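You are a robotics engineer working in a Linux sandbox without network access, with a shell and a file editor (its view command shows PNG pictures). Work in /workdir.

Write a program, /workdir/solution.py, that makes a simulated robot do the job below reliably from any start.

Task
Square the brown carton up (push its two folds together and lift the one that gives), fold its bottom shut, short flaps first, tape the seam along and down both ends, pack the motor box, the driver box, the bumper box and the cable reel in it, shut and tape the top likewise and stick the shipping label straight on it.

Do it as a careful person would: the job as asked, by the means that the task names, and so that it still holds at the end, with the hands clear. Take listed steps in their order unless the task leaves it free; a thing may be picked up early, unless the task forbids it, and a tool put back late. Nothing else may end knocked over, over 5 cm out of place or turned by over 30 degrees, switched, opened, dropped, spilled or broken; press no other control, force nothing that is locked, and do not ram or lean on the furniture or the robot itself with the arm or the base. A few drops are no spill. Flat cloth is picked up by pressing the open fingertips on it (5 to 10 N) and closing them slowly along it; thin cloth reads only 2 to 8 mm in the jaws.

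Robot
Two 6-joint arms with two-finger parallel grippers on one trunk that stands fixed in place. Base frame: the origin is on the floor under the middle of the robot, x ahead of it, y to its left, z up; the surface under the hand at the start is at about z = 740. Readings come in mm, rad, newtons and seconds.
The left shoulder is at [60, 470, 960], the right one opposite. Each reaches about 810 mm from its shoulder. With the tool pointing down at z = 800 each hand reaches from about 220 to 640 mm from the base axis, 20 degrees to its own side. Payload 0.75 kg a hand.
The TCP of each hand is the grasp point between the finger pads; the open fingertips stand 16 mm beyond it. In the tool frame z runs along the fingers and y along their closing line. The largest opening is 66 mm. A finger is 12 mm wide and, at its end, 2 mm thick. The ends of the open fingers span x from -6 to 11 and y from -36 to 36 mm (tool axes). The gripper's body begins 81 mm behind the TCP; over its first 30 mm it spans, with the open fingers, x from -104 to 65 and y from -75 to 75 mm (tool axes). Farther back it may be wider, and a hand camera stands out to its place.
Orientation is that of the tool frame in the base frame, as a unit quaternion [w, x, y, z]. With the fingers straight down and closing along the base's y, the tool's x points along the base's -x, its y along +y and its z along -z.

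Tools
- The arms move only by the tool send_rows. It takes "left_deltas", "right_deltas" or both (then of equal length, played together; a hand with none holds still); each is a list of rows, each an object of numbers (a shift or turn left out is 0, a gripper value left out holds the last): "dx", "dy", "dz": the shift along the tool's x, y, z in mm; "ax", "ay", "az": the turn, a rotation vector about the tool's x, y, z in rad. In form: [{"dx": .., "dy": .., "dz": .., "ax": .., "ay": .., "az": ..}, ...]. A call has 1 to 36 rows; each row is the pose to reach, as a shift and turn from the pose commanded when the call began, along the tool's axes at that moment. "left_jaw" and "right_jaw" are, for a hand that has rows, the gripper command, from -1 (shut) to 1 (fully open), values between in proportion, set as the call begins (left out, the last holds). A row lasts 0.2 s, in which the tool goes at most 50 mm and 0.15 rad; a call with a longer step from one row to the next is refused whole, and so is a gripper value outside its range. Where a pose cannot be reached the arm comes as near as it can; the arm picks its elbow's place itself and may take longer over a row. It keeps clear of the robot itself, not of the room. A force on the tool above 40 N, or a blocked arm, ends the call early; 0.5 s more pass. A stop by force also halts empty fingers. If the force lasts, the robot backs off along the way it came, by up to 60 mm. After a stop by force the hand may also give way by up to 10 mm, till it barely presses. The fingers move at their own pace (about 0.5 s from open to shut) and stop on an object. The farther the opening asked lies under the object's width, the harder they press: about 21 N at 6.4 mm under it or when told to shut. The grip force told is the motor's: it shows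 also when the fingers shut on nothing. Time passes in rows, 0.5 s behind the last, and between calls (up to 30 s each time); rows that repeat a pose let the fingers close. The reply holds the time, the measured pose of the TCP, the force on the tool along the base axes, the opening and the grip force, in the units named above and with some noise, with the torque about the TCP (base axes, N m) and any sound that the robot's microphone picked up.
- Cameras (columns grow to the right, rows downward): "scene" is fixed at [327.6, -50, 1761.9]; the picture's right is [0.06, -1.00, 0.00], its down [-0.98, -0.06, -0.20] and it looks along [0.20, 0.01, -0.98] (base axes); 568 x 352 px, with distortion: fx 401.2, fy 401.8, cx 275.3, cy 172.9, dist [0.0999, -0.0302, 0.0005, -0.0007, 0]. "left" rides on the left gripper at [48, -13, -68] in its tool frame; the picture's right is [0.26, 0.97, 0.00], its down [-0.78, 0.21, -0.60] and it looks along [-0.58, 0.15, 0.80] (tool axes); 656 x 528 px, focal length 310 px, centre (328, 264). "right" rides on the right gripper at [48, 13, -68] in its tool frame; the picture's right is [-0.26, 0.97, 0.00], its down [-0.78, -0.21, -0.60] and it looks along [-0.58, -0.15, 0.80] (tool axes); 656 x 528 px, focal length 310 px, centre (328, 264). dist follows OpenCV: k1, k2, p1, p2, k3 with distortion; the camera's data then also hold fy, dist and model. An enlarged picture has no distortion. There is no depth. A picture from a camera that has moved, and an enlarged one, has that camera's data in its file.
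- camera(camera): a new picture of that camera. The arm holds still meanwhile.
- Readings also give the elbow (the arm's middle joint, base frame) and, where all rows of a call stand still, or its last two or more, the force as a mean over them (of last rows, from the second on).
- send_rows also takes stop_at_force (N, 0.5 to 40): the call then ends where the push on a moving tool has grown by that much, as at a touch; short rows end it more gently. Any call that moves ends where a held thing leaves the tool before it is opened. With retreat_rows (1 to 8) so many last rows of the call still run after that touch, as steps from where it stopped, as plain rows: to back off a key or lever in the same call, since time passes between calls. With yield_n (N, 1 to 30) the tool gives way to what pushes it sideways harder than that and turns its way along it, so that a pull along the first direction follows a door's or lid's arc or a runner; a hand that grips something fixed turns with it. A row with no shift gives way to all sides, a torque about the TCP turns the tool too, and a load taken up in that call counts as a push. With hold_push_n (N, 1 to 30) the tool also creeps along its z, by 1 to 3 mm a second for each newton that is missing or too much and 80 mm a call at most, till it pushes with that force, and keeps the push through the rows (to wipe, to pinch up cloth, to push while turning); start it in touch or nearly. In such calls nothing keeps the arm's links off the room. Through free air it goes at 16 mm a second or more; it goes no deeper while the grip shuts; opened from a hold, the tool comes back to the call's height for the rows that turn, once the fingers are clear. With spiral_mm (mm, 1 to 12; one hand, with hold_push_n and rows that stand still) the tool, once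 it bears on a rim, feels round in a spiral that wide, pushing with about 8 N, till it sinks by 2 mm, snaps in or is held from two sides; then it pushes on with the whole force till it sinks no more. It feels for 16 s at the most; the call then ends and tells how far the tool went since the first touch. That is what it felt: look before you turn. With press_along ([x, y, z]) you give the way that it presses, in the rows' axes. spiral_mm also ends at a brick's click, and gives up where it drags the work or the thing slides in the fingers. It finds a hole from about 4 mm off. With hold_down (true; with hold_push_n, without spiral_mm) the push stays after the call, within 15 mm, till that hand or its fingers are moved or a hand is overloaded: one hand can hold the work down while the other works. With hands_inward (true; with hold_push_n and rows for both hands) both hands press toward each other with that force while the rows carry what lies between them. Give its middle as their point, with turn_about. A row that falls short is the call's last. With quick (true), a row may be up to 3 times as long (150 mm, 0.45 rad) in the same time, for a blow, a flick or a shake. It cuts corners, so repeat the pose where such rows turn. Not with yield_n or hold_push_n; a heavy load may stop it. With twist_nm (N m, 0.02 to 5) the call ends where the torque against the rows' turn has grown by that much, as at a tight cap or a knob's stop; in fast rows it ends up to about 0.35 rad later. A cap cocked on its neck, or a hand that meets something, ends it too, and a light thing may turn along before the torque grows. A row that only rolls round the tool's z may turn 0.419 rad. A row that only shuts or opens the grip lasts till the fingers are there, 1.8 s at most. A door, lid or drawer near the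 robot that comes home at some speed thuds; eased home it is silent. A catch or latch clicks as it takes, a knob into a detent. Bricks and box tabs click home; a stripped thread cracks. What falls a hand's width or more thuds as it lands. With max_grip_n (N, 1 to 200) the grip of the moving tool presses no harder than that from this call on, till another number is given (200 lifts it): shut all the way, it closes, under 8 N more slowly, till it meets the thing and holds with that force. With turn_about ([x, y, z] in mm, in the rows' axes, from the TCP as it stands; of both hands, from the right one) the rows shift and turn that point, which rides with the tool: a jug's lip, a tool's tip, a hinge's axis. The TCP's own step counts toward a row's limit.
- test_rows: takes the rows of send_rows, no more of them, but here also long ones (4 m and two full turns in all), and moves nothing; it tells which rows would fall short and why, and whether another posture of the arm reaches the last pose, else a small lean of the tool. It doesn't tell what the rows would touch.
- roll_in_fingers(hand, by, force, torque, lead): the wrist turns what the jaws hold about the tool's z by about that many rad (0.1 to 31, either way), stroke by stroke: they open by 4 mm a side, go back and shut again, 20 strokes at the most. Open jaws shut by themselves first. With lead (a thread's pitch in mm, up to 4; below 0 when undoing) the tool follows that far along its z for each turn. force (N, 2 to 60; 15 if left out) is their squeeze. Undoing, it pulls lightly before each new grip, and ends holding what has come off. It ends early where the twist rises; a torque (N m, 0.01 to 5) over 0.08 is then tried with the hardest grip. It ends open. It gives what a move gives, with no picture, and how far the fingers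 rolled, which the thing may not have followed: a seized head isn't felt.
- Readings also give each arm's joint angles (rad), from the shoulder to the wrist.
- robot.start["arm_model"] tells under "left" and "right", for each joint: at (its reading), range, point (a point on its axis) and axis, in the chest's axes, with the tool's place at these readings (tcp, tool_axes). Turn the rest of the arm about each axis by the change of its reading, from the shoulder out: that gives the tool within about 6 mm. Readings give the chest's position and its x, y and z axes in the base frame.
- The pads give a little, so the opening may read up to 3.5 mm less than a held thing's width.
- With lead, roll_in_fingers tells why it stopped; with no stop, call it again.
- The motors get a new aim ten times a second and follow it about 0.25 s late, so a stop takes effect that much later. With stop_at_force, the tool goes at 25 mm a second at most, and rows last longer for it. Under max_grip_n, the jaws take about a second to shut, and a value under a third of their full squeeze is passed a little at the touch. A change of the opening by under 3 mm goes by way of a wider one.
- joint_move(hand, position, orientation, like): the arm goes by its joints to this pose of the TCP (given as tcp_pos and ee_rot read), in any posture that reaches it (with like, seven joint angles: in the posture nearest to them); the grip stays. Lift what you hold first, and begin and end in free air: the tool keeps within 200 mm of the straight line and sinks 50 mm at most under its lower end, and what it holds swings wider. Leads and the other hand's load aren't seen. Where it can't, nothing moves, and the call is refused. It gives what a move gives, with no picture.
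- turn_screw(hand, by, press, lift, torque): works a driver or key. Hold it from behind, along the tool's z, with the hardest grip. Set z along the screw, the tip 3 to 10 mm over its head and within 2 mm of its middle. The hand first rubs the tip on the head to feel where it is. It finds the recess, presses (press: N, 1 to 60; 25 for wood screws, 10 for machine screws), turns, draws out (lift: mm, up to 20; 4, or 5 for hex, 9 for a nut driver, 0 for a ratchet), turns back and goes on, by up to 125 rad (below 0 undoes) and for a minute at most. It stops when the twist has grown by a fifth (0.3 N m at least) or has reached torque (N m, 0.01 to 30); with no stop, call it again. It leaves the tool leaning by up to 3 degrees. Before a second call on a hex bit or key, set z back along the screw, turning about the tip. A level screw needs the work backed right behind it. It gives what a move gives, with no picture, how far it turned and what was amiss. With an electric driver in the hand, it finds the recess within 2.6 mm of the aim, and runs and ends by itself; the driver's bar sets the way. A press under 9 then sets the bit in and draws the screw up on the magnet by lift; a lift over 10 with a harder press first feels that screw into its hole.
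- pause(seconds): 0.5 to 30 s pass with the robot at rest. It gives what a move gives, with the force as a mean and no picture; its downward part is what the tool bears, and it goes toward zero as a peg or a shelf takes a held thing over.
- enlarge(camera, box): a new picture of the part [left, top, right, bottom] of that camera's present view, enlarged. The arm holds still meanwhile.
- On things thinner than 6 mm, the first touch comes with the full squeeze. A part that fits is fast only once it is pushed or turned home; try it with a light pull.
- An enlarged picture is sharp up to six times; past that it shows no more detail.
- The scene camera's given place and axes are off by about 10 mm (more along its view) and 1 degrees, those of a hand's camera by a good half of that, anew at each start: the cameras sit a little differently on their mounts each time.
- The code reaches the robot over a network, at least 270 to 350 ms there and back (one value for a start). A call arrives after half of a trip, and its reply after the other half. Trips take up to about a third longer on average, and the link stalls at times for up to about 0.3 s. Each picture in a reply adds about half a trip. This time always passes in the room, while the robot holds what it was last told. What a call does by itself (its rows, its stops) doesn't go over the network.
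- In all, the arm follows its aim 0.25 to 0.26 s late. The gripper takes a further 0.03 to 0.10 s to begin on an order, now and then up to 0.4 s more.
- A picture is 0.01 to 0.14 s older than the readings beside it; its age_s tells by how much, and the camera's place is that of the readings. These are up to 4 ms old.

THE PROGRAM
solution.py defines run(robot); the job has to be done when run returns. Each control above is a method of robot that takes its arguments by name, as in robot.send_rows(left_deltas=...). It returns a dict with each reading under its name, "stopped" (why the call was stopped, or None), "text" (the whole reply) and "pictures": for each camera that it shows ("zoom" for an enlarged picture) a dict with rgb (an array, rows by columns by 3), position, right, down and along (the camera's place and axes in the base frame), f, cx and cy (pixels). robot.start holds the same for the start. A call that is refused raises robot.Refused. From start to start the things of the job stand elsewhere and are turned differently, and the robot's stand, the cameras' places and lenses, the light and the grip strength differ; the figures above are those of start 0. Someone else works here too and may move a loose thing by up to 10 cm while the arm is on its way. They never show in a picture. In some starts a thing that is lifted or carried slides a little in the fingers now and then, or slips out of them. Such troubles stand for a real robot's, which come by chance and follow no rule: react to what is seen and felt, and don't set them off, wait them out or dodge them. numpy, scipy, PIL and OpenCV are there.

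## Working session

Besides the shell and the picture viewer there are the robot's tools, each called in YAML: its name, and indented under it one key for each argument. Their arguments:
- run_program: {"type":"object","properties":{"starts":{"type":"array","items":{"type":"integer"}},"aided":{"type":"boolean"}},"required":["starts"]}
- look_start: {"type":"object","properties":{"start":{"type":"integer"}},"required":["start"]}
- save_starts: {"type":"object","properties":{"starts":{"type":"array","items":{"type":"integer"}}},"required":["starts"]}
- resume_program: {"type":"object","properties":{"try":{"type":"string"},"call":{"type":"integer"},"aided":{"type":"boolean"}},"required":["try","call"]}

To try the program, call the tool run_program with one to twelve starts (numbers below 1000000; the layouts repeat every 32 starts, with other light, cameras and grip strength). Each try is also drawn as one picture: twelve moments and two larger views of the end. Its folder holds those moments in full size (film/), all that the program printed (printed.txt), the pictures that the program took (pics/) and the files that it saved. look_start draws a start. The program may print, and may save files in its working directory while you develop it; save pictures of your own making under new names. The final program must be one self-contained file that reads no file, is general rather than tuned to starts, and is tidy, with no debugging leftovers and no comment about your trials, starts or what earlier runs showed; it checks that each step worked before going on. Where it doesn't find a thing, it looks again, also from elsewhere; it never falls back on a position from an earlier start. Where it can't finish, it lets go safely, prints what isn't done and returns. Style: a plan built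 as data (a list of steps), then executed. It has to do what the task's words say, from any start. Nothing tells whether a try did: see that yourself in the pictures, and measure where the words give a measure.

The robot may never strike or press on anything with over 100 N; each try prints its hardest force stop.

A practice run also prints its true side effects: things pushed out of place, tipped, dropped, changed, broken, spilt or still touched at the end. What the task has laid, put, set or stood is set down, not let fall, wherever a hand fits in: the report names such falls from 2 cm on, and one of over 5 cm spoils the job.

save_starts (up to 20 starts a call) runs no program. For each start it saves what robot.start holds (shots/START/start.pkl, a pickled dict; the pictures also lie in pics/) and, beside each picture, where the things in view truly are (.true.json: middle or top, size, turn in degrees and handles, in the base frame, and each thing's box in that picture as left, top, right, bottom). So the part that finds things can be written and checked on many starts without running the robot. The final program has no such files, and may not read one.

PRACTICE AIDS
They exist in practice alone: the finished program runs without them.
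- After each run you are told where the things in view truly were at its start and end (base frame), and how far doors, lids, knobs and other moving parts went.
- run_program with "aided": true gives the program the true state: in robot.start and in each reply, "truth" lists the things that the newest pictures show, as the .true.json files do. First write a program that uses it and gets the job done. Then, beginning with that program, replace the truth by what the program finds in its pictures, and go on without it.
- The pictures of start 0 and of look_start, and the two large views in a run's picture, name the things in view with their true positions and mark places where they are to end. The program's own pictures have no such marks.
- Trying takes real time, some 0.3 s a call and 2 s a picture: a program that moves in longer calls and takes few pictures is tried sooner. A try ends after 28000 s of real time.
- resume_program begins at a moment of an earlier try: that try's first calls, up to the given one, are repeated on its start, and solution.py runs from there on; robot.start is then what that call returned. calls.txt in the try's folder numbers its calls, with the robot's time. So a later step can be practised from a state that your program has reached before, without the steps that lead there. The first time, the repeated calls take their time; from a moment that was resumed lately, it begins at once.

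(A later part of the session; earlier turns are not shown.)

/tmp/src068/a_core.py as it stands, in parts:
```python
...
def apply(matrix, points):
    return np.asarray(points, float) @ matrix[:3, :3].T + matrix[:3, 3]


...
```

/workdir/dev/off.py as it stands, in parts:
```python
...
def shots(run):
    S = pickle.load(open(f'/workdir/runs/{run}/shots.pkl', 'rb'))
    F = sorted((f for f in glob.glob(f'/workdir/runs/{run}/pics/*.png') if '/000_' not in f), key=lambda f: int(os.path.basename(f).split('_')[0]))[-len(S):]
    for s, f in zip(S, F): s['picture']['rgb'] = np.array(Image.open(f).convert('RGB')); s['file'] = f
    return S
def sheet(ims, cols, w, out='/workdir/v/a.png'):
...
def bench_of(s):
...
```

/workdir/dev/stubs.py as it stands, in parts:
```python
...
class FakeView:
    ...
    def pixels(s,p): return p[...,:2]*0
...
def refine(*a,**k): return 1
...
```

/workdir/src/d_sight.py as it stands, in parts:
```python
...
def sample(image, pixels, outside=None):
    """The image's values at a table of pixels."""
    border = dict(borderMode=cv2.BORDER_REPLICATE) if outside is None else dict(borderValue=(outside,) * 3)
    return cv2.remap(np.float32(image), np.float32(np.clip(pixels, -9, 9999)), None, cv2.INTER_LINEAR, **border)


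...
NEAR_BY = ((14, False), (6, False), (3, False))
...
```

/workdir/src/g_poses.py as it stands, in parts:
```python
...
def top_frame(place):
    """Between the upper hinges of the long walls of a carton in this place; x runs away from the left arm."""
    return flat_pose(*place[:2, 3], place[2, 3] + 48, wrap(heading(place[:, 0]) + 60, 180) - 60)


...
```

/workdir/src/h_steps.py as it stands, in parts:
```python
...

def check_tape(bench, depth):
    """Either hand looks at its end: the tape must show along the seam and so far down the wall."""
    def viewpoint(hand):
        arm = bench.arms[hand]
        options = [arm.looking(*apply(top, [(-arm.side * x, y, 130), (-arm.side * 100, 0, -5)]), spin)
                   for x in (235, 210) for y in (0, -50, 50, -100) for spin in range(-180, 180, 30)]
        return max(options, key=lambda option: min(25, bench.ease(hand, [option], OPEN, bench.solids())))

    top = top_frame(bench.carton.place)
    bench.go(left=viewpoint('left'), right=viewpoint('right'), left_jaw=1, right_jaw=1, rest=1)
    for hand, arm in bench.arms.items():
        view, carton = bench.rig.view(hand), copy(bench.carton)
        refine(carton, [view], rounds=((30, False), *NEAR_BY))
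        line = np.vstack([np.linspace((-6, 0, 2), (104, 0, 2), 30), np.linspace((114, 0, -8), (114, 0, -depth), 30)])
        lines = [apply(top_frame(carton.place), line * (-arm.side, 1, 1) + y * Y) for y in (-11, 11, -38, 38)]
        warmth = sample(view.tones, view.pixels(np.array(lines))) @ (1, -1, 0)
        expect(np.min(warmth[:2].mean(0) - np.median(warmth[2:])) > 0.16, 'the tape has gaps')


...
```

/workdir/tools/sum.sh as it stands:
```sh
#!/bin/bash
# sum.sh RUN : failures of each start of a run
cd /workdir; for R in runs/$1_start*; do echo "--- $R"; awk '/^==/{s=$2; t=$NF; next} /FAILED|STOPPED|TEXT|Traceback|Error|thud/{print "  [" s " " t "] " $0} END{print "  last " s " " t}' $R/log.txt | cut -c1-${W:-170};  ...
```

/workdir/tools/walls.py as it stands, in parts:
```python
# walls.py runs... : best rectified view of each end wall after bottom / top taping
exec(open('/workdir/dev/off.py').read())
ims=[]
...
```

run_program:
  starts: [96,118,124,150,48,70,85,13,3,20,23]
  aided: true

```text
start 96: the program ran to its end; ended at 1244 s after 516 calls; force stops 0; side effects: spares label is still touched; picture: runs/074_start96/film.png
truly, at the start (base frame, mm): brown carton middle [531.0, -189.0, 742.0], turned -88.0 degrees; motor box middle [410.0, 20.0, 759.0], turned -157.0 degrees; brown carton inside top [489.0, -190.0, 818.0], turned -88.0 degrees; driver box middle [425.0, 108.0, 751.0], turned 159.0 degrees; bumper box middle [428.0, 198.0, 756.0], turned 180.0 degrees; cable reel middle [541.0, 239.0, 757.0], turned 179.0 degrees; shipping label middle [655.0, 112.0, 815.0], turned -118.0 degrees; brown carton left bottom flap middle [447.0, -156.0, 748.0], turned to 0.0 degrees (shut 90.0, open 0.0); label feeder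 middle [678.0, 100.0, 777.0], turned -118.0 degrees; brown carton front bottom flap middle [445.0, -191.0, 742.0], turned to 0.0 degrees (shut 90.0, open 0.0); brown carton left wall middle [530.0, -154.0, 748.0], turned to 2.0 degrees (shut 90.0, open 0.0); brown carton back bottom flap middle [449.0, -341.0, 751.0], turned to 0.0 degrees (shut 90.0, open 0.0)
truly, at the end (base frame, mm): brown carton middle [399.0, -171.0, 790.0], turned 136.0 degrees; shipping label middle [615.0, 159.0, 967.0], turned -115.0 degrees; label feeder middle [678.0, 99.0, 777.0], turned -118.0 degrees; brown carton back top flap middle [475.0, -84.0, 838.0], turned to 90.4 degrees (shut 90.0, open 0.0); brown carton back wall middle [502.0, -56.0, 790.0], turned to 92.5 degrees (shut 90.0, open 0.0); brown carton right top flap middle [399.0, -61.0, 832.0], turned to 93.8 degrees (shut 90.0, open 0.0); brown carton right wall middle [370.0, -36.0, 790.0], turned to 87.5 degrees (shut 90.0, open 0.0); brown carton left top flap middle [502.0, -166.0, 833.0], turned to 91.0 degrees (shut 90.0, open 0.0); brown carton front top flap middle [426.0, -144.0, 838.0], turned to 90.3 degrees (shut 90.0, open 0.0); brown carton left wall middle [531.0, -191.0, 790.0], turned to 87.5 degrees (shut 90.0, open 0.0)
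truly, parts that move: brown carton left bottom flap turns from 90 (shut) to 0 (open) degrees: 0 at the start, 0 to 151.8 on the way, 89.7 at the end; brown carton front bottom flap turns from 90 (shut) to 0 (open) degrees: 0 at the start, -0.1 to 90.4 on the way, 90 at the end; brown carton left wall turns from 90 (shut) to 0 (open) degrees: 2 at the start, 2 to 135 on the way, 87.5 at the end; brown carton back bottom flap turns from 90 (shut) to 0 (open) degrees: 0 at the start, -3.6 to 90.4 on the way, 90 at the end; brown carton right bottom flap turns from 90 (shut) to 0 (open) degrees: -0 at the start, -0 to 154.5 on the way, 89.7 at the end; brown carton back wall turns from 90 (shut) to 0 (open) degrees: 178 at the start, 45 to 178 on the way, 92.5 at the end; brown carton back top flap turns from 90 (shut) to 0 (open) degrees: 0 at the start, -0.8 to 90.4 on the way, 90.4 at the end; brown carton front top flap turns from 90 (shut) to 0 (open) degrees: 0 at the start, 0 to 90.4 on the way, 90.3 at the end

start 118: the program ran to its end; ended at 1541 s after 598 calls; force stops 0; side effects: none; picture: runs/074_start118/film.png
truly, at the start (base frame, mm): brown carton middle [438.0, -57.0, 742.0], turned -64.0 degrees; motor box middle [330.0, 149.0, 759.0], turned 17.0 degrees; brown carton inside top [400.0, -75.0, 818.0], turned -64.0 degrees; driver box middle [380.0, 348.0, 751.0], turned 107.0 degrees; bumper box middle [464.0, 144.0, 756.0], turned -104.0 degrees; cable reel middle [489.0, 270.0, 757.0], turned 36.0 degrees; shipping label middle [646.0, 190.0, 815.0], turned -67.0 degrees; brown carton left bottom flap middle [348.0, -61.0, 748.0], turned to 0.0 degrees (shut 90.0, open 0.0); brown carton front bottom flap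 middle [360.0, -94.0, 742.0], turned to 0.0 degrees (shut 90.0, open 0.0); brown carton left wall middle [423.0, -25.0, 748.0], turned to 2.0 degrees (shut 90.0, open 0.0); brown carton back bottom flap middle [425.0, -229.0, 751.0], turned to 0.0 degrees (shut 90.0, open 0.0); brown carton left top flap middle [497.0, 10.0, 748.0], turned to 0.0 degrees (shut 90.0, open 0.0); brown carton back wall middle [502.0, -192.0, 751.0], turned to 178.0 degrees (shut 90.0, open 0.0); brown carton right bottom flap middle [443.0, -259.0, 744.0], turned to -0.0 degrees (shut 90.0, open 0.0); brown carton front top flap middle [516.0, -20.0, 742.0], turned to 0.0 degrees (shut 90.0, open 0.0); label feeder middle [670.0, 200.0, 777.0], turned -67.0 degrees
truly, at the end (base frame, mm): brown carton middle [408.0, -167.0, 790.0], turned 140.0 degrees; shipping label middle [646.0, 190.0, 815.0], turned -67.0 degrees
truly, parts that move: brown carton left bottom flap turns from 90 (shut) to 0 (open) degrees: 0 at the start, 0 to 148.8 on the way, 89.7 at the end; brown carton front bottom flap turns from 90 (shut) to 0 (open) degrees: 0 at the start, -0.1 to 90.4 on the way, 90 at the end; brown carton left wall turns from 90 (shut) to 0 (open) degrees: 2 at the start, 2 to 135 on the way, 87.9 at the end; brown carton back bottom flap turns from 90 (shut) to 0 (open) degrees: 0 at the start, -3.9 to 90.4 on the way, 90 at the end; brown carton left top flap turns from 90 (shut) to 0 (open) degrees: 0 at the start, -0.7 to 150.6 on the way, 90.3 at the end; brown carton back wall turns from 90 (shut) to 0 (open) degrees: 178 at the start, 45 to 178 on the way, 92.1 at the end; brown carton right bottom flap turns from 90 (shut) to 0 (open) degrees: -0 at the start, -0 to 151.7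 on the way, 89.7 at the end; brown carton front top flap turns from 90 (shut) to 0 (open) degrees: 0 at the start, 0 to 90.4 on the way, 90.3 at the end

start 124: the program ran to its end; ended at 1742 s after 662 calls; force stops 0; side effects: none; picture: runs/074_start124/film.png
truly, at the start (base frame, mm): brown carton middle [470.0, -125.0, 742.0], turned -90.0 degrees; motor box middle [371.0, 107.0, 759.0], turned 176.0 degrees; brown carton inside top [428.0, -125.0, 818.0], turned -90.0 degrees; driver box middle [438.0, 267.0, 751.0], turned -28.0 degrees; bumper box middle [480.0, 108.0, 756.0], turned 7.0 degrees; cable reel middle [342.0, 211.0, 757.0], turned -28.0 degrees; shipping label middle [600.0, 100.0, 815.0], turned -90.0 degrees; brown carton front bottom flap middle [384.0, -125.0, 742.0], turned to 0.0 degrees (shut 90.0, open 0.0); brown carton left bottom flap middle [388.0, -90.0, 748.0], turned to 0.0 degrees (shut 90.0, open 0.0); brown carton back bottom flap middle [384.0, -275.0, 751.0], turned to 0.0 degrees (shut 90.0, open 0.0); brown carton left wall middle [470.0, -90.0, 748.0], turned to 2.0 degrees (shut 90.0, open 0.0); brown carton right bottom flap middle [388.0, -310.0, 744.0], turned to -0.0 degrees (shut 90.0, open 0.0); brown carton back wall middle [470.0, -275.0, 751.0], turned to 178.0 degrees (shut 90.0, open 0.0); brown carton right wall middle [470.0, -310.0, 744.0], turned to 2.0 degrees (shut 90.0, open 0.0); brown carton left top flap middle [552.0, -90.0, 748.0], turned to 0.0 degrees (shut 90.0, open 0.0); brown carton front top flap middle [556.0, -125.0, 742.0], turned to 0.0 degrees (shut 90.0, open 0.0)
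truly, at the end (base frame, mm): brown carton middle [396.0, -167.0, 790.0], turned 134.0 degrees; shipping label middle [433.0, -128.0, 840.0], turned -135.0 degrees
truly, parts that move: brown carton front bottom flap turns from 90 (shut) to 0 (open) degrees: 0 at the start, -0.1 to 90.4 on the way, 90 at the end; brown carton left bottom flap turns from 90 (shut) to 0 (open) degrees: 0 at the start, -0.4 to 148.5 on the way, 89.7 at the end; brown carton back bottom flap turns from 90 (shut) to 0 (open) degrees: 0 at the start, -3.8 to 90.4 on the way, 90 at the end; brown carton left wall turns from 90 (shut) to 0 (open) degrees: 2 at the start, 2 to 135 on the way, 87.4 at the end; brown carton right bottom flap turns from 90 (shut) to 0 (open) degrees: -0 at the start, -0 to 151.7 on the way, 89.7 at the end; brown carton back wall turns from 90 (shut) to 0 (open) degrees: 178 at the start, 45 to 178 on the way, 92.6 at the end; brown carton right wall turns from 90 (shut) to 0 (open) degrees: 2 at the start, 2 to 135 on the way, 87.4 at the end; brown carton left top flap turns from 90 (shut) to 0 (open) degrees: 0 at the start, -1.5 to 152 on the way, 91.6 at the end

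start 150: the program ran to its end; ended at 1838 s after 640 calls; force stops 0; side effects: none; picture: runs/074_start150/film.png
truly, at the start (base frame, mm): brown carton middle [438.0, -57.0, 742.0], turned -64.0 degrees; motor box middle [330.0, 149.0, 759.0], turned 17.0 degrees; brown carton inside top [400.0, -75.0, 818.0], turned -64.0 degrees; driver box middle [380.0, 348.0, 751.0], turned 107.0 degrees; bumper box middle [464.0, 144.0, 756.0], turned -104.0 degrees; cable reel middle [489.0, 270.0, 757.0], turned 36.0 degrees; shipping label middle [646.0, 190.0, 815.0], turned -67.0 degrees; brown carton left bottom flap middle [348.0, -61.0, 748.0], turned to 0.0 degrees (shut 90.0, open 0.0); brown carton front bottom flap middle [360.0, -94.0, 742.0], turned to 0.0 degrees (shut 90.0, open 0.0); brown carton left wall middle [423.0, -25.0, 748.0], turned to 2.0 degrees (shut 90.0, open 0.0); brown carton left top flap middle [497.0, 10.0, 748.0], turned to 0.0 degrees (shut 90.0, open 0.0); brown carton back bottom flap middle [425.0, -229.0, 751.0], turned to 0.0 degrees (shut 90.0, open 0.0); brown carton front top flap middle [516.0, -20.0, 742.0], turned to 0.0 degrees (shut 90.0, open 0.0); label feeder middle [670.0, 200.0, 777.0], turned -67.0 degrees; brown carton back wall middle [502.0, -192.0, 751.0], turned to 178.0 degrees (shut 90.0, open 0.0); brown carton back top flap middle [580.0, -155.0, 751.0], turned to 0.0 degrees (shut 90.0, open 0.0)
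truly, at the end (base frame, mm): brown carton middle [396.0, -163.0, 790.0], turned 135.0 degrees; shipping label middle [646.0, 190.0, 815.0], turned -67.0 degrees; red tape gun middle [519.0, -424.0, 769.0], turned 12.0 degrees
truly, parts that move: brown carton left bottom flap turns from 90 (shut) to 0 (open) degrees: 0 at the start, 0 to 150.1 on the way, 89.7 at the end; brown carton front bottom flap turns from 90 (shut) to 0 (open) degrees: 0 at the start, -0.1 to 90.3 on the way, 90 at the end; brown carton left wall turns from 90 (shut) to 0 (open) degrees: 2 at the start, 2 to 115.2 on the way, 87.4 at the end; brown carton left top flap turns from 90 (shut) to 0 (open) degrees: 0 at the start, -1 to 149.4 on the way, 90 at the end; brown carton back bottom flap turns from 90 (shut) to 0 (open) degrees: 0 at the start, -4.9 to 90.3 on the way, 90 at the end; brown carton front top flap turns from 90 (shut) to 0 (open) degrees: 0 at the start, -0.2 to 90.3 on the way, 90.2 at the end; brown carton back wall turns from 90 (shut) to 0 (open) degrees: 178 at the start, 45 to 178 on the way, 92.6 at the end; brown carton back top flap turns from 90 (shut) to 0 (open) degrees: 0 at the start, -2.9 to 90.3 on the way, 90.3 at the end

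start 48: the program ran to its end; ended at 691 s after 284 calls; force stops 0; side effects: spares gun is still touched; picture: runs/074_start48/film.png
truly, at the start (base frame, mm): brown carton middle [484.0, -92.0, 742.0], turned -82.0 degrees; motor box middle [455.0, 283.0, 759.0], turned -120.0 degrees; brown carton inside top [443.0, -97.0, 818.0], turned -82.0 degrees; driver box middle [343.0, 216.0, 751.0], turned -173.0 degrees; bumper box middle [425.0, 89.0, 756.0], turned -88.0 degrees; cable reel middle [518.0, 178.0, 757.0], turned -144.0 degrees; shipping label middle [639.0, 117.0, 815.0], turned -73.0 degrees; brown carton left bottom flap middle [398.0, -68.0, 748.0], turned to 0.0 degrees (shut 90.0, open 0.0); brown carton front bottom flap middle [399.0, -104.0, 742.0], turned to 0.0 degrees (shut 90.0, open 0.0); brown carton back bottom flap middle [420.0, -252.0, 751.0], turned to 0.0 degrees (shut 90.0, open 0.0); brown carton left wall middle [480.0, -57.0, 748.0], turned to 2.0 degrees (shut 90.0, open 0.0); brown carton back wall middle [505.0, -240.0, 751.0], turned to 178.0 degrees (shut 90.0, open 0.0); brown carton left top flap middle [561.0, -46.0, 748.0], turned to 0.0 degrees (shut 90.0, open 0.0); brown carton front top flap middle [570.0, -80.0, 742.0], turned to 0.0 degrees (shut 90.0, open 0.0); brown carton back top flap middle [591.0, -228.0, 751.0], turned to 0.0 degrees (shut 90.0, open 0.0); label feeder middle [663.0, 125.0, 777.0], turned -73.0 degrees
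truly, at the end (base frame, mm): brown carton middle [506.0, -38.0, 864.0], turned 143.0 degrees; motor box middle [455.0, 283.0, 759.0], turned -120.0 degrees; brown carton inside top [460.0, -99.0, 906.0], turned 143.0 degrees; driver box middle [343.0, 216.0, 751.0], turned -173.0 degrees; bumper box middle [332.0, 342.0, 756.0], turned 21.0 degrees; cable reel middle [518.0, 178.0, 757.0], turned -144.0 degrees; shipping label middle [639.0, 117.0, 815.0], turned -73.0 degrees; red tape gun middle [628.0, -531.0, 968.0], turned 14.0 degrees; leaflet middle [795.0, -263.0, 873.0], turned -82.0 degrees; brown carton left wall middle [548.0, -165.0, 864.0], turned to 88.2 degrees (shut 90.0, open 0.0); brown carton left bottom flap middle [518.0, -141.0, 908.0], turned to 90.0 degrees (shut 90.0, open 0.0); brown carton left top flap middle [548.0, -165.0, 782.0], turned to 0.0 degrees (shut 90.0, open 0.0)
truly, parts that move: brown carton left bottom flap turns from 90 (shut) to 0 (open) degrees: 0 at the start, 0 to 149.7 on the way, 90 at the end; brown carton front bottom flap turns from 90 (shut) to 0 (open) degrees: 0 at the start, -0.1 to 90.3 on the way, 90.3 at the end; brown carton back bottom flap turns from 90 (shut) to 0 (open) degrees: 0 at the start, -5.1 to 90.3 on the way, 90.3 at the end; brown carton left wall turns from 90 (shut) to 0 (open) degrees: 2 at the start, 2 to 135 on the way, 88.2 at the end; brown carton back wall turns from 90 (shut) to 0 (open) degrees: 178 at the start, 45 to 178 on the way, 91.8 at the end; brown carton left top flap turns from 90 (shut) to 0 (open) degrees: 0 at the start, 0 to 0 on the way, 0 at the end; brown carton front top flap turns from 90 (shut) to 0 (open) degrees: 0 at the start, -0.6 to 2.4 on the way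, 2 at the end; brown carton back top flap turns from 90 (shut) to 0 (open) degrees: 0 at the start, -1.9 to 3.4 on the way, 0.4 at the end

start 70: the program ran to its end; ended at 894 s after 334 calls; force stops 0; side effects: none; picture: runs/074_start70/film.png
truly, at the start (base frame, mm): brown carton middle [392.0, -237.0, 742.0], turned -98.0 degrees; motor box middle [355.0, -3.0, 759.0], turned 9.0 degrees; brown carton inside top [350.0, -231.0, 818.0], turned -98.0 degrees; driver box middle [383.0, 123.0, 751.0], turned -131.0 degrees; bumper box middle [607.0, -77.0, 756.0], turned -29.0 degrees; cable reel middle [438.0, -67.0, 757.0], turned 155.0 degrees; shipping label middle [499.0, 78.0, 815.0], turned -87.0 degrees; brown carton back wall middle [372.0, -385.0, 751.0], turned to 178.0 degrees (shut 90.0, open 0.0); brown carton left wall middle [397.0, -202.0, 748.0], turned to 2.0 degrees (shut 90.0, open 0.0); brown carton back top flap middle [458.0, -397.0, 751.0], turned to 0.0 degrees (shut 90.0, open 0.0); brown carton front top flap middle [477.0, -248.0, 742.0], turned to 0.0 degrees (shut 90.0, open 0.0); brown carton left top flap middle [478.0, -213.0, 748.0], turned to 0.0 degrees (shut 90.0, open 0.0); brown carton back bottom flap middle [287.0, -374.0, 751.0], turned to 0.0 degrees (shut 90.0, open 0.0); brown carton front bottom flap middle [306.0, -225.0, 742.0], turned to 0.0 degrees (shut 90.0, open 0.0); brown carton left bottom flap middle [315.0, -191.0, 748.0], turned to 0.0 degrees (shut 90.0, open 0.0); label feeder middle [525.0, 79.0, 777.0], turned -87.0 degrees
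truly, at the end (base frame, mm): brown carton middle [511.0, -58.0, 864.0], turned 141.0 degrees; motor box middle [405.0, 242.0, 759.0], turned -35.0 degrees; brown carton inside top [463.0, -118.0, 906.0], turned 141.0 degrees; driver box middle [305.0, 243.0, 751.0], turned -179.0 degrees; bumper box middle [588.0, 205.0, 756.0], turned 108.0 degrees; cable reel middle [506.0, 243.0, 757.0], turned 125.0 degrees; shipping label middle [497.0, 82.0, 815.0], turned -91.0 degrees; red tape gun middle [370.0, -649.0, 769.0], turned 3.0 degrees
truly, parts that move: brown carton back wall turns from 90 (shut) to 0 (open) degrees: 178 at the start, 45 to 178 on the way, 92.5 at the end; brown carton left wall turns from 90 (shut) to 0 (open) degrees: 2 at the start, 2 to 135 on the way, 87.5 at the end; brown carton back top flap turns from 90 (shut) to 0 (open) degrees: 0 at the start, -1.6 to 3.2 on the way, -0.4 at the end; brown carton front top flap turns from 90 (shut) to 0 (open) degrees: 0 at the start, 0 to 4 on the way, 2.1 at the end; brown carton left top flap turns from 90 (shut) to 0 (open) degrees: 0 at the start, 0 to 0 on the way, -0 at the end; brown carton back bottom flap turns from 90 (shut) to 0 (open) degrees: 0 at the start, -2.7 to 90.4 on the way, 90.1 at the end; brown carton front bottom flap turns from 90 (shut) to 0 (open) degrees: 0 at the start, -0.1 to 90.4 on the way, 90.3 at the end; brown carton left bottom flap turns from 90 (shut) to 0 (open) degrees: 0 at the start, 0 to 151.1 on the way, 90.9 at the end

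start 85: the program ran to its end; ended at 809 s after 344 calls; force stops 0; side effects: none; picture: runs/074_start85/film.png
truly, at the start (base frame, mm): brown carton middle [406.0, -153.0, 742.0], turned -61.0 degrees; motor box middle [339.0, 78.0, 759.0], turned -15.0 degrees; brown carton inside top [369.0, -174.0, 818.0], turned -61.0 degrees; driver box middle [386.0, 276.0, 751.0], turned 25.0 degrees; bumper box middle [614.0, -43.0, 756.0], turned 69.0 degrees; cable reel middle [448.0, 54.0, 757.0], turned 92.0 degrees; shipping label middle [646.0, 94.0, 815.0], turned -90.0 degrees; brown carton left bottom flap middle [317.0, -163.0, 748.0], turned to 0.0 degrees (shut 90.0, open 0.0); brown carton left wall middle [389.0, -123.0, 748.0], turned to 2.0 degrees (shut 90.0, open 0.0); brown carton front bottom flap middle [331.0, -196.0, 742.0], turned to 0.0 degrees (shut 90.0, open 0.0); brown carton left top flap middle [461.0, -82.0, 748.0], turned to 0.0 degrees (shut 90.0, open 0.0); brown carton front top flap middle [481.0, -111.0, 742.0], turned to 0.0 degrees (shut 90.0, open 0.0); brown carton back bottom flap middle [405.0, -326.0, 751.0], turned to 0.0 degrees (shut 90.0, open 0.0); brown carton back wall middle [480.0, -284.0, 751.0], turned to 178.0 degrees (shut 90.0, open 0.0); brown carton back top flap middle [555.0, -241.0, 751.0], turned to 0.0 degrees (shut 90.0, open 0.0); label feeder middle [672.0, 94.0, 777.0], turned -90.0 degrees
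truly, at the end (base frame, mm): brown carton middle [511.0, -52.0, 864.0], turned 141.0 degrees; motor box middle [478.0, 344.0, 759.0], turned -17.0 degrees; brown carton inside top [463.0, -112.0, 906.0], turned 141.0 degrees; driver box middle [386.0, 276.0, 751.0], turned 25.0 degrees; bumper box middle [557.0, 301.0, 756.0], turned -19.0 degrees; cable reel middle [479.0, 222.0, 757.0], turned 64.0 degrees; shipping label middle [646.0, 94.0, 815.0], turned -90.0 degrees; red tape gun middle [552.0, -611.0, 786.0], turned 25.0 degrees
truly, parts that move: brown carton left bottom flap turns from 90 (shut) to 0 (open) degrees: 0 at the start, 0 to 150.6 on the way, 90 at the end; brown carton left wall turns from 90 (shut) to 0 (open) degrees: 2 at the start, 2 to 135 on the way, 87.5 at the end; brown carton front bottom flap turns from 90 (shut) to 0 (open) degrees: 0 at the start, -0.1 to 90.3 on the way, 90.3 at the end; brown carton left top flap turns from 90 (shut) to 0 (open) degrees: 0 at the start, 0 to 0 on the way, -0 at the end; brown carton front top flap turns from 90 (shut) to 0 (open) degrees: 0 at the start, -3.7 to 3.7 on the way, 2 at the end; brown carton back bottom flap turns from 90 (shut) to 0 (open) degrees: 0 at the start, -5.6 to 90.3 on the way, 90.2 at the end; brown carton back wall turns from 90 (shut) to 0 (open) degrees: 178 at the start, 45 to 178 on the way, 92.5 at the end; brown carton back top flap turns from 90 (shut) to 0 (open) degrees: 0 at the start, -1.8 to 5.8 on the way, -0.1 at the end

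start 13: the program ran to its end; ended at 1001 s after 391 calls; force stops 0; side effects: none; picture: runs/074_start13/film.png
truly, at the start (base frame, mm): brown carton middle [469.0, -71.0, 742.0], turned -79.0 degrees; motor box middle [412.0, 168.0, 759.0], turned -177.0 degrees; brown carton inside top [428.0, -78.0, 818.0], turned -79.0 degrees; driver box middle [528.0, 319.0, 751.0], turned 66.0 degrees; bumper box middle [531.0, 220.0, 756.0], turned -152.0 degrees; cable reel middle [529.0, 114.0, 757.0], turned 119.0 degrees; shipping label middle [683.0, 199.0, 815.0], turned -113.0 degrees; brown carton left bottom flap middle [382.0, -51.0, 748.0], turned to 0.0 degrees (shut 90.0, open 0.0); brown carton front bottom flap middle [384.0, -87.0, 742.0], turned to 0.0 degrees (shut 90.0, open 0.0); brown carton left wall middle [463.0, -36.0, 748.0], turned to 2.0 degrees (shut 90.0, open 0.0); brown carton back bottom flap middle [412.0, -234.0, 751.0], turned to 0.0 degrees (shut 90.0, open 0.0); brown carton back wall middle [497.0, -218.0, 751.0], turned to 178.0 degrees (shut 90.0, open 0.0); brown carton left top flap middle [544.0, -21.0, 748.0], turned to 0.0 degrees (shut 90.0, open 0.0); brown carton front top flap middle [554.0, -55.0, 742.0], turned to 0.0 degrees (shut 90.0, open 0.0); brown carton back top flap middle [582.0, -202.0, 751.0], turned to 0.0 degrees (shut 90.0, open 0.0); label feeder middle [707.0, 189.0, 777.0], turned -113.0 degrees
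truly, at the end (base frame, mm): brown carton middle [393.0, -172.0, 790.0], turned 135.0 degrees; shipping label middle [428.0, -134.0, 840.0], turned -135.0 degrees
truly, parts that move: brown carton left bottom flap turns from 90 (shut) to 0 (open) degrees: 0 at the start, 0 to 150.9 on the way, 89.7 at the end; brown carton front bottom flap turns from 90 (shut) to 0 (open) degrees: 0 at the start, -0.1 to 90.4 on the way, 90 at the end; brown carton left wall turns from 90 (shut) to 0 (open) degrees: 2 at the start, 2 to 135 on the way, 87.4 at the end; brown carton back bottom flap turns from 90 (shut) to 0 (open) degrees: 0 at the start, -2.8 to 90.4 on the way, 90 at the end; brown carton back wall turns from 90 (shut) to 0 (open) degrees: 178 at the start, 45 to 178 on the way, 92.6 at the end; brown carton left top flap turns from 90 (shut) to 0 (open) degrees: 0 at the start, -1.6 to 152.3 on the way, 91.5 at the end; brown carton front top flap turns from 90 (shut) to 0 (open) degrees: 0 at the start, 0 to 90.4 on the way, 90.3 at the end; brown carton back top flap turns from 90 (shut) to 0 (open) degrees: 0 at the start, -0.5 to 90.4 on the way, 90.2 at the end

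start 3: the program ran to its end; ended at 1155 s after 479 calls; force stops 0; side effects: none; picture: runs/074_start3/film.png
truly, at the start (base frame, mm): brown carton middle [420.0, -75.0, 742.0], turned -90.0 degrees; motor box middle [325.0, 77.0, 759.0], turned 145.0 degrees; brown carton inside top [378.0, -75.0, 818.0], turned -90.0 degrees; driver box middle [357.0, 299.0, 751.0], turned 76.0 degrees; bumper box middle [463.0, 85.0, 756.0], turned -173.0 degrees; cable reel middle [446.0, 312.0, 757.0], turned -106.0 degrees; shipping label middle [550.0, 150.0, 815.0], turned -90.0 degrees; brown carton left bottom flap middle [338.0, -40.0, 748.0], turned to 0.0 degrees (shut 90.0, open 0.0); brown carton front bottom flap middle [334.0, -75.0, 742.0], turned to 0.0 degrees (shut 90.0, open 0.0); brown carton left wall middle [420.0, -40.0, 748.0], turned to 2.0 degrees (shut 90.0, open 0.0); brown carton back bottom flap middle [334.0, -225.0, 751.0], turned to 0.0 degrees (shut 90.0, open 0.0); label feeder middle [576.0, 150.0, 777.0], turned -90.0 degrees; brown carton back wall middle [420.0, -225.0, 751.0], turned to 178.0 degrees (shut 90.0, open 0.0); brown carton left top flap middle [502.0, -40.0, 748.0], turned to 0.0 degrees (shut 90.0, open 0.0); brown carton front top flap middle [506.0, -75.0, 742.0], turned to 0.0 degrees (shut 90.0, open 0.0); brown carton back top flap middle [506.0, -225.0, 751.0], turned to 0.0 degrees (shut 90.0, open 0.0)
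truly, at the end (base frame, mm): brown carton middle [389.0, -168.0, 790.0], turned 135.0 degrees; shipping label middle [427.0, -130.0, 840.0], turned -134.0 degrees; red tape gun middle [452.0, -463.0, 769.0], turned 6.0 degrees
truly, parts that move: brown carton left bottom flap turns from 90 (shut) to 0 (open) degrees: 0 at the start, 0 to 150.9 on the way, 89.7 at the end; brown carton front bottom flap turns from 90 (shut) to 0 (open) degrees: 0 at the start, -0.1 to 90.4 on the way, 90 at the end; brown carton left wall turns from 90 (shut) to 0 (open) degrees: 2 at the start, 2 to 135 on the way, 87.4 at the end; brown carton back bottom flap turns from 90 (shut) to 0 (open) degrees: 0 at the start, -3.4 to 90.4 on the way, 90 at the end; brown carton back wall turns from 90 (shut) to 0 (open) degrees: 178 at the start, 45 to 178 on the way, 92.6 at the end; brown carton left top flap turns from 90 (shut) to 0 (open) degrees: 0 at the start, -1.6 to 155.9 on the way, 92 at the end; brown carton front top flap turns from 90 (shut) to 0 (open) degrees: 0 at the start, 0 to 90.4 on the way, 90.3 at the end; brown carton back top flap turns from 90 (shut) to 0 (open) degrees: 0 at the start, -0.7 to 90.3 on the way, 90.2 at the end

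start 20: the program ran to its end; ended at 1285 s after 510 calls; force stops 0; side effects: none; picture: runs/074_start20/film.png
truly, at the start (base frame, mm): brown carton middle [484.0, -126.0, 742.0], turned -96.0 degrees; motor box middle [304.0, -25.0, 759.0], turned -155.0 degrees; brown carton inside top [442.0, -122.0, 818.0], turned -96.0 degrees; driver box middle [316.0, 115.0, 751.0], turned -16.0 degrees; bumper box middle [424.0, 240.0, 756.0], turned 80.0 degrees; cable reel middle [428.0, 93.0, 757.0], turned -180.0 degrees; shipping label middle [578.0, 196.0, 815.0], turned -124.0 degrees; brown carton front bottom flap middle [398.0, -117.0, 742.0], turned to 0.0 degrees (shut 90.0, open 0.0); brown carton left bottom flap middle [406.0, -82.0, 748.0], turned to 0.0 degrees (shut 90.0, open 0.0); brown carton back bottom flap middle [381.0, -266.0, 751.0], turned to 0.0 degrees (shut 90.0, open 0.0); brown carton left wall middle [488.0, -91.0, 748.0], turned to 2.0 degrees (shut 90.0, open 0.0); brown carton back wall middle [467.0, -275.0, 751.0], turned to 178.0 degrees (shut 90.0, open 0.0); label feeder middle [599.0, 181.0, 777.0], turned -124.0 degrees; brown carton left top flap middle [570.0, -100.0, 748.0], turned to 0.0 degrees (shut 90.0, open 0.0); brown carton front top flap middle [570.0, -136.0, 742.0], turned to 0.0 degrees (shut 90.0, open 0.0); brown carton back top flap middle [553.0, -285.0, 751.0], turned to 0.0 degrees (shut 90.0, open 0.0)
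truly, at the end (base frame, mm): brown carton middle [399.0, -172.0, 790.0], turned 132.0 degrees; shipping label middle [433.0, -137.0, 840.0], turned -138.0 degrees; red tape gun middle [444.0, -451.0, 769.0], turned 6.0 degrees
truly, parts that move: brown carton front bottom flap turns from 90 (shut) to 0 (open) degrees: 0 at the start, -0.1 to 90.3 on the way, 90 at the end; brown carton left bottom flap turns from 90 (shut) to 0 (open) degrees: 0 at the start, 0 to 149.9 on the way, 89.7 at the end; brown carton back bottom flap turns from 90 (shut) to 0 (open) degrees: 0 at the start, -4.2 to 90.3 on the way, 90 at the end; brown carton left wall turns from 90 (shut) to 0 (open) degrees: 2 at the start, 2 to 135 on the way, 88 at the end; brown carton back wall turns from 90 (shut) to 0 (open) degrees: 178 at the start, 45 to 178 on the way, 92 at the end; brown carton left top flap turns from 90 (shut) to 0 (open) degrees: 0 at the start, 0 to 151.5 on the way, 90.1 at the end; brown carton front top flap turns from 90 (shut) to 0 (open) degrees: 0 at the start, -0.6 to 90.3 on the way, 90.2 at the end; brown carton back top flap turns from 90 (shut) to 0 (open) degrees: 0 at the start, -0.5 to 90.3 on the way, 90.2 at the end

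start 23: the program ran to its end; ended at 1530 s after 584 calls; force stops 0; side effects: none; picture: runs/074_start23/film.png
truly, at the start (base frame, mm): brown carton middle [454.0, -143.0, 742.0], turned -91.0 degrees; motor box middle [385.0, 34.0, 759.0], turned -174.0 degrees; brown carton inside top [412.0, -142.0, 818.0], turned -91.0 degrees; driver box middle [389.0, 139.0, 751.0], turned -62.0 degrees; bumper box middle [515.0, 75.0, 756.0], turned -76.0 degrees; cable reel middle [514.0, 199.0, 757.0], turned 98.0 degrees; shipping label middle [611.0, 164.0, 815.0], turned -99.0 degrees; brown carton back bottom flap middle [365.0, -291.0, 751.0], turned to 0.0 degrees (shut 90.0, open 0.0); brown carton back wall middle [451.0, -293.0, 751.0], turned to 178.0 degrees (shut 90.0, open 0.0); brown carton front bottom flap middle [368.0, -141.0, 742.0], turned to 0.0 degrees (shut 90.0, open 0.0); brown carton left bottom flap middle [372.0, -106.0, 748.0], turned to 0.0 degrees (shut 90.0, open 0.0); brown carton left wall middle [455.0, -108.0, 748.0], turned to 2.0 degrees (shut 90.0, open 0.0); brown carton back top flap middle [537.0, -295.0, 751.0], turned to 0.0 degrees (shut 90.0, open 0.0); brown carton front top flap middle [540.0, -145.0, 742.0], turned to 0.0 degrees (shut 90.0, open 0.0); brown carton left top flap middle [537.0, -110.0, 748.0], turned to 0.0 degrees (shut 90.0, open 0.0); red tape gun middle [488.0, -520.0, 769.0], turned 8.0 degrees
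truly, at the end (base frame, mm): brown carton middle [387.0, -162.0, 790.0], turned 135.0 degrees; shipping label middle [611.0, 164.0, 815.0], turned -99.0 degrees; red tape gun middle [487.0, -520.0, 769.0], turned 9.0 degrees
truly, parts that move: brown carton back bottom flap turns from 90 (shut) to 0 (open) degrees: 0 at the start, -5 to 90.4 on the way, 90 at the end; brown carton back wall turns from 90 (shut) to 0 (open) degrees: 178 at the start, 45 to 178 on the way, 92.5 at the end; brown carton front bottom flap turns from 90 (shut) to 0 (open) degrees: 0 at the start, -0.1 to 90.3 on the way, 90 at the end; brown carton left bottom flap turns from 90 (shut) to 0 (open) degrees: 0 at the start, 0 to 153.4 on the way, 89.7 at the end; brown carton left wall turns from 90 (shut) to 0 (open) degrees: 2 at the start, 2 to 135 on the way, 87.5 at the end; brown carton back top flap turns from 90 (shut) to 0 (open) degrees: 0 at the start, -2.8 to 90.4 on the way, 90.4 at the end; brown carton front top flap turns from 90 (shut) to 0 (open) degrees: 0 at the start, 0 to 90.4 on the way, 90.3 at the end; brown carton left top flap turns from 90 (shut) to 0 (open) degrees: 0 at the start, -1.4 to 150.4 on the way, 90.7 at the end
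```

```bash
cd /workdir; cut -c1-220 /tmp/dry.txt | grep -v '\]\] $'; N=$(ls runs | tail -1 | cut -c1-3); tools/sum.sh $N | grep -v "held thing"
```

```text
0 t=886 n=264 [[444, -110, -43], [444, 46, -56]] jump l[-1.   0.1 -0.5]@take_label:573 -2.1
3 t=858 n=257 [[444, -110, -43], [402, 10, -62]] l.fing-feeder0@set_down:107 0.29
11 t=892 n=261 [[444, -110, -43], [408, 22, -59]] l.fing-feeder0@pick:91 1.3
13 t=844 n=256 [[444, -110, -43], [438, 46, -56]] jump l[-0.9  0.  -0.7]@take_label:573 -1.1
23 t=869 n=263 [[444, -110, -43], [408, 22, -59]] l.fing-feeder0@pick:86 1; l.fing-feeder0@pick:87 1
26 t=842 n=255 [[444, -122, -42], [408, 22, -59]] l.fing-feeder0@pick:91 0.27
31 t=844 n=256 [[444, -128, -42], [378, -8, -66]] l.fing-feeder0@pick:86 0.73; l.fing-feeder0@pick:91 0.9
--- runs/074_start118
  [8 t=366] FAILED the tape has gaps
  [8 t=510] FAILED the tape has gaps
  [8 t=649] FAILED the tape has gaps
  [12 t=1084] FAILED the driver box is not where it should be
  [17 t=1374] FAILED the tape has gaps
  last 17 t=1374
--- runs/074_start124
  [8 t=367] FAILED the tape has gaps
  [17 t=1070] FAILED the tape has gaps
  [17 t=1214] FAILED the tape has gaps
  [17 t=1355] FAILED the tape has gaps
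  last 20 t=1731
--- runs/074_start13
  last 20 t=992
--- runs/074_start150
  [8 t=409] FAILED the tape has gaps
  [8 t=574] FAILED the tape has gaps
  [8 t=736] FAILED the tape has gaps
  [17 t=1511] FAILED the tape has gaps
  [17 t=1676] FAILED the tape has gaps
  last 17 t=1676
--- runs/074_start20
  [17 t=814] FAILED the tape has gaps
  [17 t=956] FAILED the tape has gaps
  last 20 t=1277
--- runs/074_start23
  [8 t=355] FAILED the tape has gaps
  [8 t=502] FAILED the tape has gaps
  [17 t=1100] FAILED the tape has gaps
  [17 t=1246] FAILED the tape has gaps
  [17 t=1388] FAILED the tape has gaps
  last 17 t=1388
--- runs/074_start3
  [1 t=52] FAILED the motor box is not where it should be
  [20 t=966] FAILED the label is not straight on the carton
  [20 t=1018] FAILED the label is not straight on the carton
  [20 t=1063] FAILED the label is not straight on the carton
  [20 t=1109] FAILED the label is not straight on the carton
  last 20 t=1109
--- runs/074_start48
  [8 t=315] FAILED the tape has gaps
  [8 t=464] FAILED the roller has left its way
  [8 t=464]    STOPPED 217 put_gun_back:1688 stopped in row 4 (right hand): the arm was blocked; the commanded pose is now the measured one
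  [8 t=464]    TEXT 219 withdraw:1844 right hand out of reach, approached as far as the arm can: row 1 (row 1: joint 3, 5 at its end (1 is at the shoulder); short by 28.0
  [8 t=464]    TEXT 222 put_gun_back:1688 right hand out of reach, approached as far as the arm can: row 2 (row 2: joint 3, 5 at its end (1 is at the shoulder); short by 
  [8 t=464]    STOPPED 224 put_gun_back:1689 stopped in row 3 (right hand): the arm was blocked; the commanded pose is now the measured one
  [8 t=570]    TEXT 227 carry:1482 right hand out of reach, approached as far as the arm can: row 10 (row 10: joint 3 at its end (1 is at the shoulder); short by 13.0 mm 
  [8 t=570]    TEXT 228 carry:1482 right hand out of reach, approached as far as the arm can: row 1 (row 1: joint 3 at its end (1 is at the shoulder); short by 4.0 mm and
  [8 t=570] FAILED it found no way there; nothing moved
  [8 t=570]    TEXT 231 withdraw:1844 right hand out of reach, approached as far as the arm can: row 1 (row 1: the arm is stretched; short by 25.0 mm and 0.017 rad)
  [8 t=570]    TEXT 234 put_gun_back:1688 right hand out of reach, approached as far as the arm can: row 1 (row 1: the arm is stretched; short by 34.0 mm and 0.017 rad)
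  [8 t=570]    STOPPED 237 put_gun_back:1689 stopped in row 3 (right hand): the arm was blocked; the commanded pose is now the measured one
  [8 t=570]    TEXT 241 put_gun_back:1688 right hand out of reach, approached as far as the arm can: row 2 (row 2: joint 3, 5 at its end (1 is at the shoulder); short by 
  [8 t=570]    STOPPED 243 put_gun_back:1689 stopped in row 3 (right hand): the arm was blocked; the commanded pose is now the measured one
  [8 t=611]    TEXT 246 carry:1482 right hand out of reach, approached as far as the arm can: row 11 (row 11: joint 3 at its end (1 is at the shoulder); short by 13.0 mm 
  [8 t=611]    TEXT 247 carry:1482 right hand out of reach, approached as far as the arm can: row 1 (row 1: joint 3 at its end (1 is at the shoulder); short by 45.0 mm an
  [8 t=611] FAILED it found no way there; nothing moved
  [8 t=611]    TEXT 250 withdraw:1844 right hand out of reach, approached as far as the arm can: row 1 (row 1: the arm is stretched; short by 23.0 mm and 0.017 rad)
  [8 t=611]    TEXT 253 put_gun_back:1688 right hand out of reach, approached as far as the arm can: row 1 (row 1: the arm is stretched; short by 34.0 mm and 0.017 rad)
  [8 t=611]    STOPPED 256 put_gun_back:1689 stopped in row 3 (right hand): the arm was blocked; the commanded pose is now the measured one
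  [8 t=611]    TEXT 258 withdraw:1844 right hand out of reach, approached as far as the arm can: row 3 (row 3: joint 3, 5 at its end (1 is at the shoulder); short by 10.0
  [8 t=611]    TEXT 260 put_gun_back:1688 right hand out of reach, approached as far as the arm can: row 2 (row 2: joint 3, 5 at its end (1 is at the shoulder); short by 
  [8 t=611]    STOPPED 262 put_gun_back:1689 stopped in row 3 (right hand): the arm was blocked; the commanded pose is now the measured one
  [8 t=651]    TEXT 265 carry:1482 right hand out of reach, approached as far as the arm can: row 7 (row 7: joint 3 at its end (1 is at the shoulder); short by 7.0 mm and
  [8 t=651]    TEXT 266 carry:1482 right hand out of reach, approached as far as the arm can: row 1 (row 1: joint 3 at its end (1 is at the shoulder); short by 46.0 mm an
  [8 t=651] FAILED it found no way there; nothing moved
  [8 t=651]    TEXT 269 withdraw:1844 right hand out of reach, approached as far as the arm can: row 1 (row 1: the arm is stretched; short by 24.0 mm and 0.017 rad)
  [8 t=651]    TEXT 272 put_gun_back:1688 right hand out of reach, approached as far as the arm can: row 1 (row 1: the arm is stretched; short by 34.0 mm and 0.017 rad)
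  [8 t=651]    STOPPED 275 put_gun_back:1689 stopped in row 3 (right hand): the arm was blocked; the commanded pose is now the measured one
  [8 t=651]    TEXT 279 put_gun_back:1688 right hand out of reach, approached as far as the arm can: row 2 (row 2: joint 3, 5 at its end (1 is at the shoulder); short by 
  [8 t=651]    STOPPED 281 put_gun_back:1689 stopped in row 3 (right hand): the arm was blocked; the commanded pose is now the measured one
  last 8 t=651
--- runs/074_start70
  [1 t=58] FAILED the fingers have missed the driver box
  [8 t=492] FAILED the tape has gaps
  [8 t=642] FAILED the tape gun sits askew
  [8 t=694] FAILED the tape gun sits askew
  [8 t=746] FAILED the tape has gaps
  last 8 t=746
--- runs/074_start85
  [8 t=402] FAILED the tape has gaps
  [8 t=653] FAILED the tape gun is nowhere to be seen
  [8 t=696] FAILED the tape gun is nowhere to be seen
  [8 t=752] FAILED the tape gun is nowhere to be seen
  last 8 t=752
--- runs/074_start96
  [10 t=610] FAILED the motor box is not where it should be
  [18 t=1171]    TEXT 477 take_label:1773 left hand out of reach, approached as far as the arm can: row 2 (row 2: joint 6 at its end (1 is at the shoulder); short by 14.0
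  [18 t=1171] FAILED it found no way there; nothing moved
  [18 t=1171]    TEXT 479 withdraw:1844 left hand out of reach, approached as far as the arm can: row 1 (row 1: joint 6 at its end (1 is at the shoulder); short by 12.0 m
  [18 t=1171]    TEXT 480 withdraw:1850 left hand out of reach, approached as far as the arm can: row 2 (row 2: joint 6 at its end (1 is at the shoulder); short by 23.0 m
  [18 t=1206] FAILED it found no way there; nothing moved
  [18 t=1218] FAILED it found no way there; nothing moved
  [18 t=1231] FAILED it found no way there; nothing moved
  last 18 t=1231
```

```bash
cd /workdir
cat > tools/strips.py <<'E'
# strips.py RUN starts... : unrolled tape strips of each check_tape
exec(open('/workdir/dev/off.py').read())
ims=[]
for st in sys.argv[2:]:
    S=shots(f'{sys.argv[1]}_start{st}'); C=[(k,s) for k,s in enumerate(S) if s['by'].startswith('check_tape')]
    for pair in zip(C[::2],C[1::2]):
        parts=[]; o=''
        for k,s in pair:
            b,v=bench_of(s); side=b.arms[v.camera].side; c=copy(b.carton); sup=refine(c,[v],rounds=((30,False),*NEAR_BY)); top=top_frame(c.place)
            line=np.vstack([np.linspace((0,0,2),(114,0,2),114),np.linspace((114,0,2),(114,0,-78),80)])*(-side,1,1)
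            P=apply(top,line[:,None]+np.linspace(-45,45,60)[:,None]*Y); im=sample(v.rgb,v.pixels(P),0); im[:114]*=130/np.median(im[:114,:,0]); im[114:]*=130/np.median(im[114:,:,0])
            parts.append(np.uint8(np.clip(im,0,255))[::side])
            line=np.vstack([np.linspace((-6,0,2),(104,0,2),30),np.linspace((114,0,-8),(114,0,-50),30)])
            w=sample(v.tones,v.pixels(np.array([apply(top,line*(-side,1,1)+y*Y) for y in (-11,11,-38,38)])))@(1,-1,0); d=w[:2].mean(0)-np.median(w[2:])
            o+=f' {"near" if side>0 else "far"} s{sup:.2f} {np.median(d):.2f} min {d.min():.2f}@{line[d.argmin()][0]:.0f},{line[d.argmin()][2]:.0f}'
        print(st,k,o); im=np.vstack(parts[::-1]).copy(); cv2.putText(im,f'{st}:{k}',(0,194),0,.38,(255,255,255))
        for z in (28,388-28): cv2.line(im,(0,z),(8,z),(0,255,0))
        ims.append(im)
sheet(ims,24,60)
E
python3 tools/strips.py 074 118 124 23 20 48 70 85
```

```text
118 64  near s0.42 0.64 min 0.50@-6,2 far s0.62 0.54 min -0.24@-6,2
118 75  near s0.57 0.64 min 0.48@-6,2 far s0.38 0.53 min -0.12@-6,2
118 88  near s0.43 0.63 min 0.49@-6,2 far s0.58 0.54 min -0.03@-6,2
118 103  near s0.50 0.64 min 0.50@-2,2 far s0.59 0.54 min 0.17@-6,2
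118 171  near s0.50 0.65 min 0.49@-2,2 far s0.56 0.69 min 0.11@-6,2
124 62  near s0.46 0.58 min 0.49@-6,2 far s0.48 0.46 min 0.06@-6,2
124 76  near s0.38 0.56 min 0.47@-6,2 far s0.41 0.45 min 0.24@-6,2
124 140  near s0.50 0.57 min 0.54@114,-27 far s0.52 0.47 min 0.03@-6,2
124 151  near s0.49 0.54 min 0.50@114,-24 far s0.51 0.49 min 0.08@-6,2
124 165  near s0.48 0.53 min 0.48@114,-22 far s0.53 0.51 min 0.12@-6,2
124 181  near s0.46 0.53 min 0.50@114,-43 far s0.52 0.48 min 0.22@-6,2
23 62  near s0.49 0.57 min 0.48@-6,2 far s0.51 0.41 min 0.09@-6,2
23 73  near s0.47 0.57 min 0.47@-6,2 far s0.52 0.40 min 0.11@-6,2
23 84  near s0.45 0.55 min 0.48@-6,2 far s0.51 0.40 min 0.17@-6,2
23 134  near s0.43 0.56 min 0.51@114,-27 far s0.53 0.42 min -0.00@-6,2
23 145  near s0.46 0.55 min 0.51@114,-33 far s0.54 0.45 min 0.02@-6,2
23 156  near s0.40 0.56 min 0.51@114,-18 far s0.54 0.45 min 0.07@-6,2
20 68  near s0.45 0.57 min 0.48@-6,2 far s0.51 0.45 min 0.26@-2,2
20 118  near s0.44 0.57 min 0.53@-2,2 far s0.45 0.52 min 0.14@-6,2
20 129  near s0.50 0.58 min 0.53@114,-14 far s0.44 0.52 min 0.14@-6,2
20 140  near s0.43 0.59 min 0.54@114,-12 far s0.49 0.53 min 0.25@-6,2
48 56  near s0.48 0.60 min 0.48@-6,2 far s0.52 0.47 min -0.07@-6,2
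70 93  near s0.56 0.06 min -0.04@81,2 near s0.44 0.53 min 0.42@114,-46
85 70  near s0.47 0.60 min 0.52@5,2 far s0.61 0.44 min -0.09@-6,2
```

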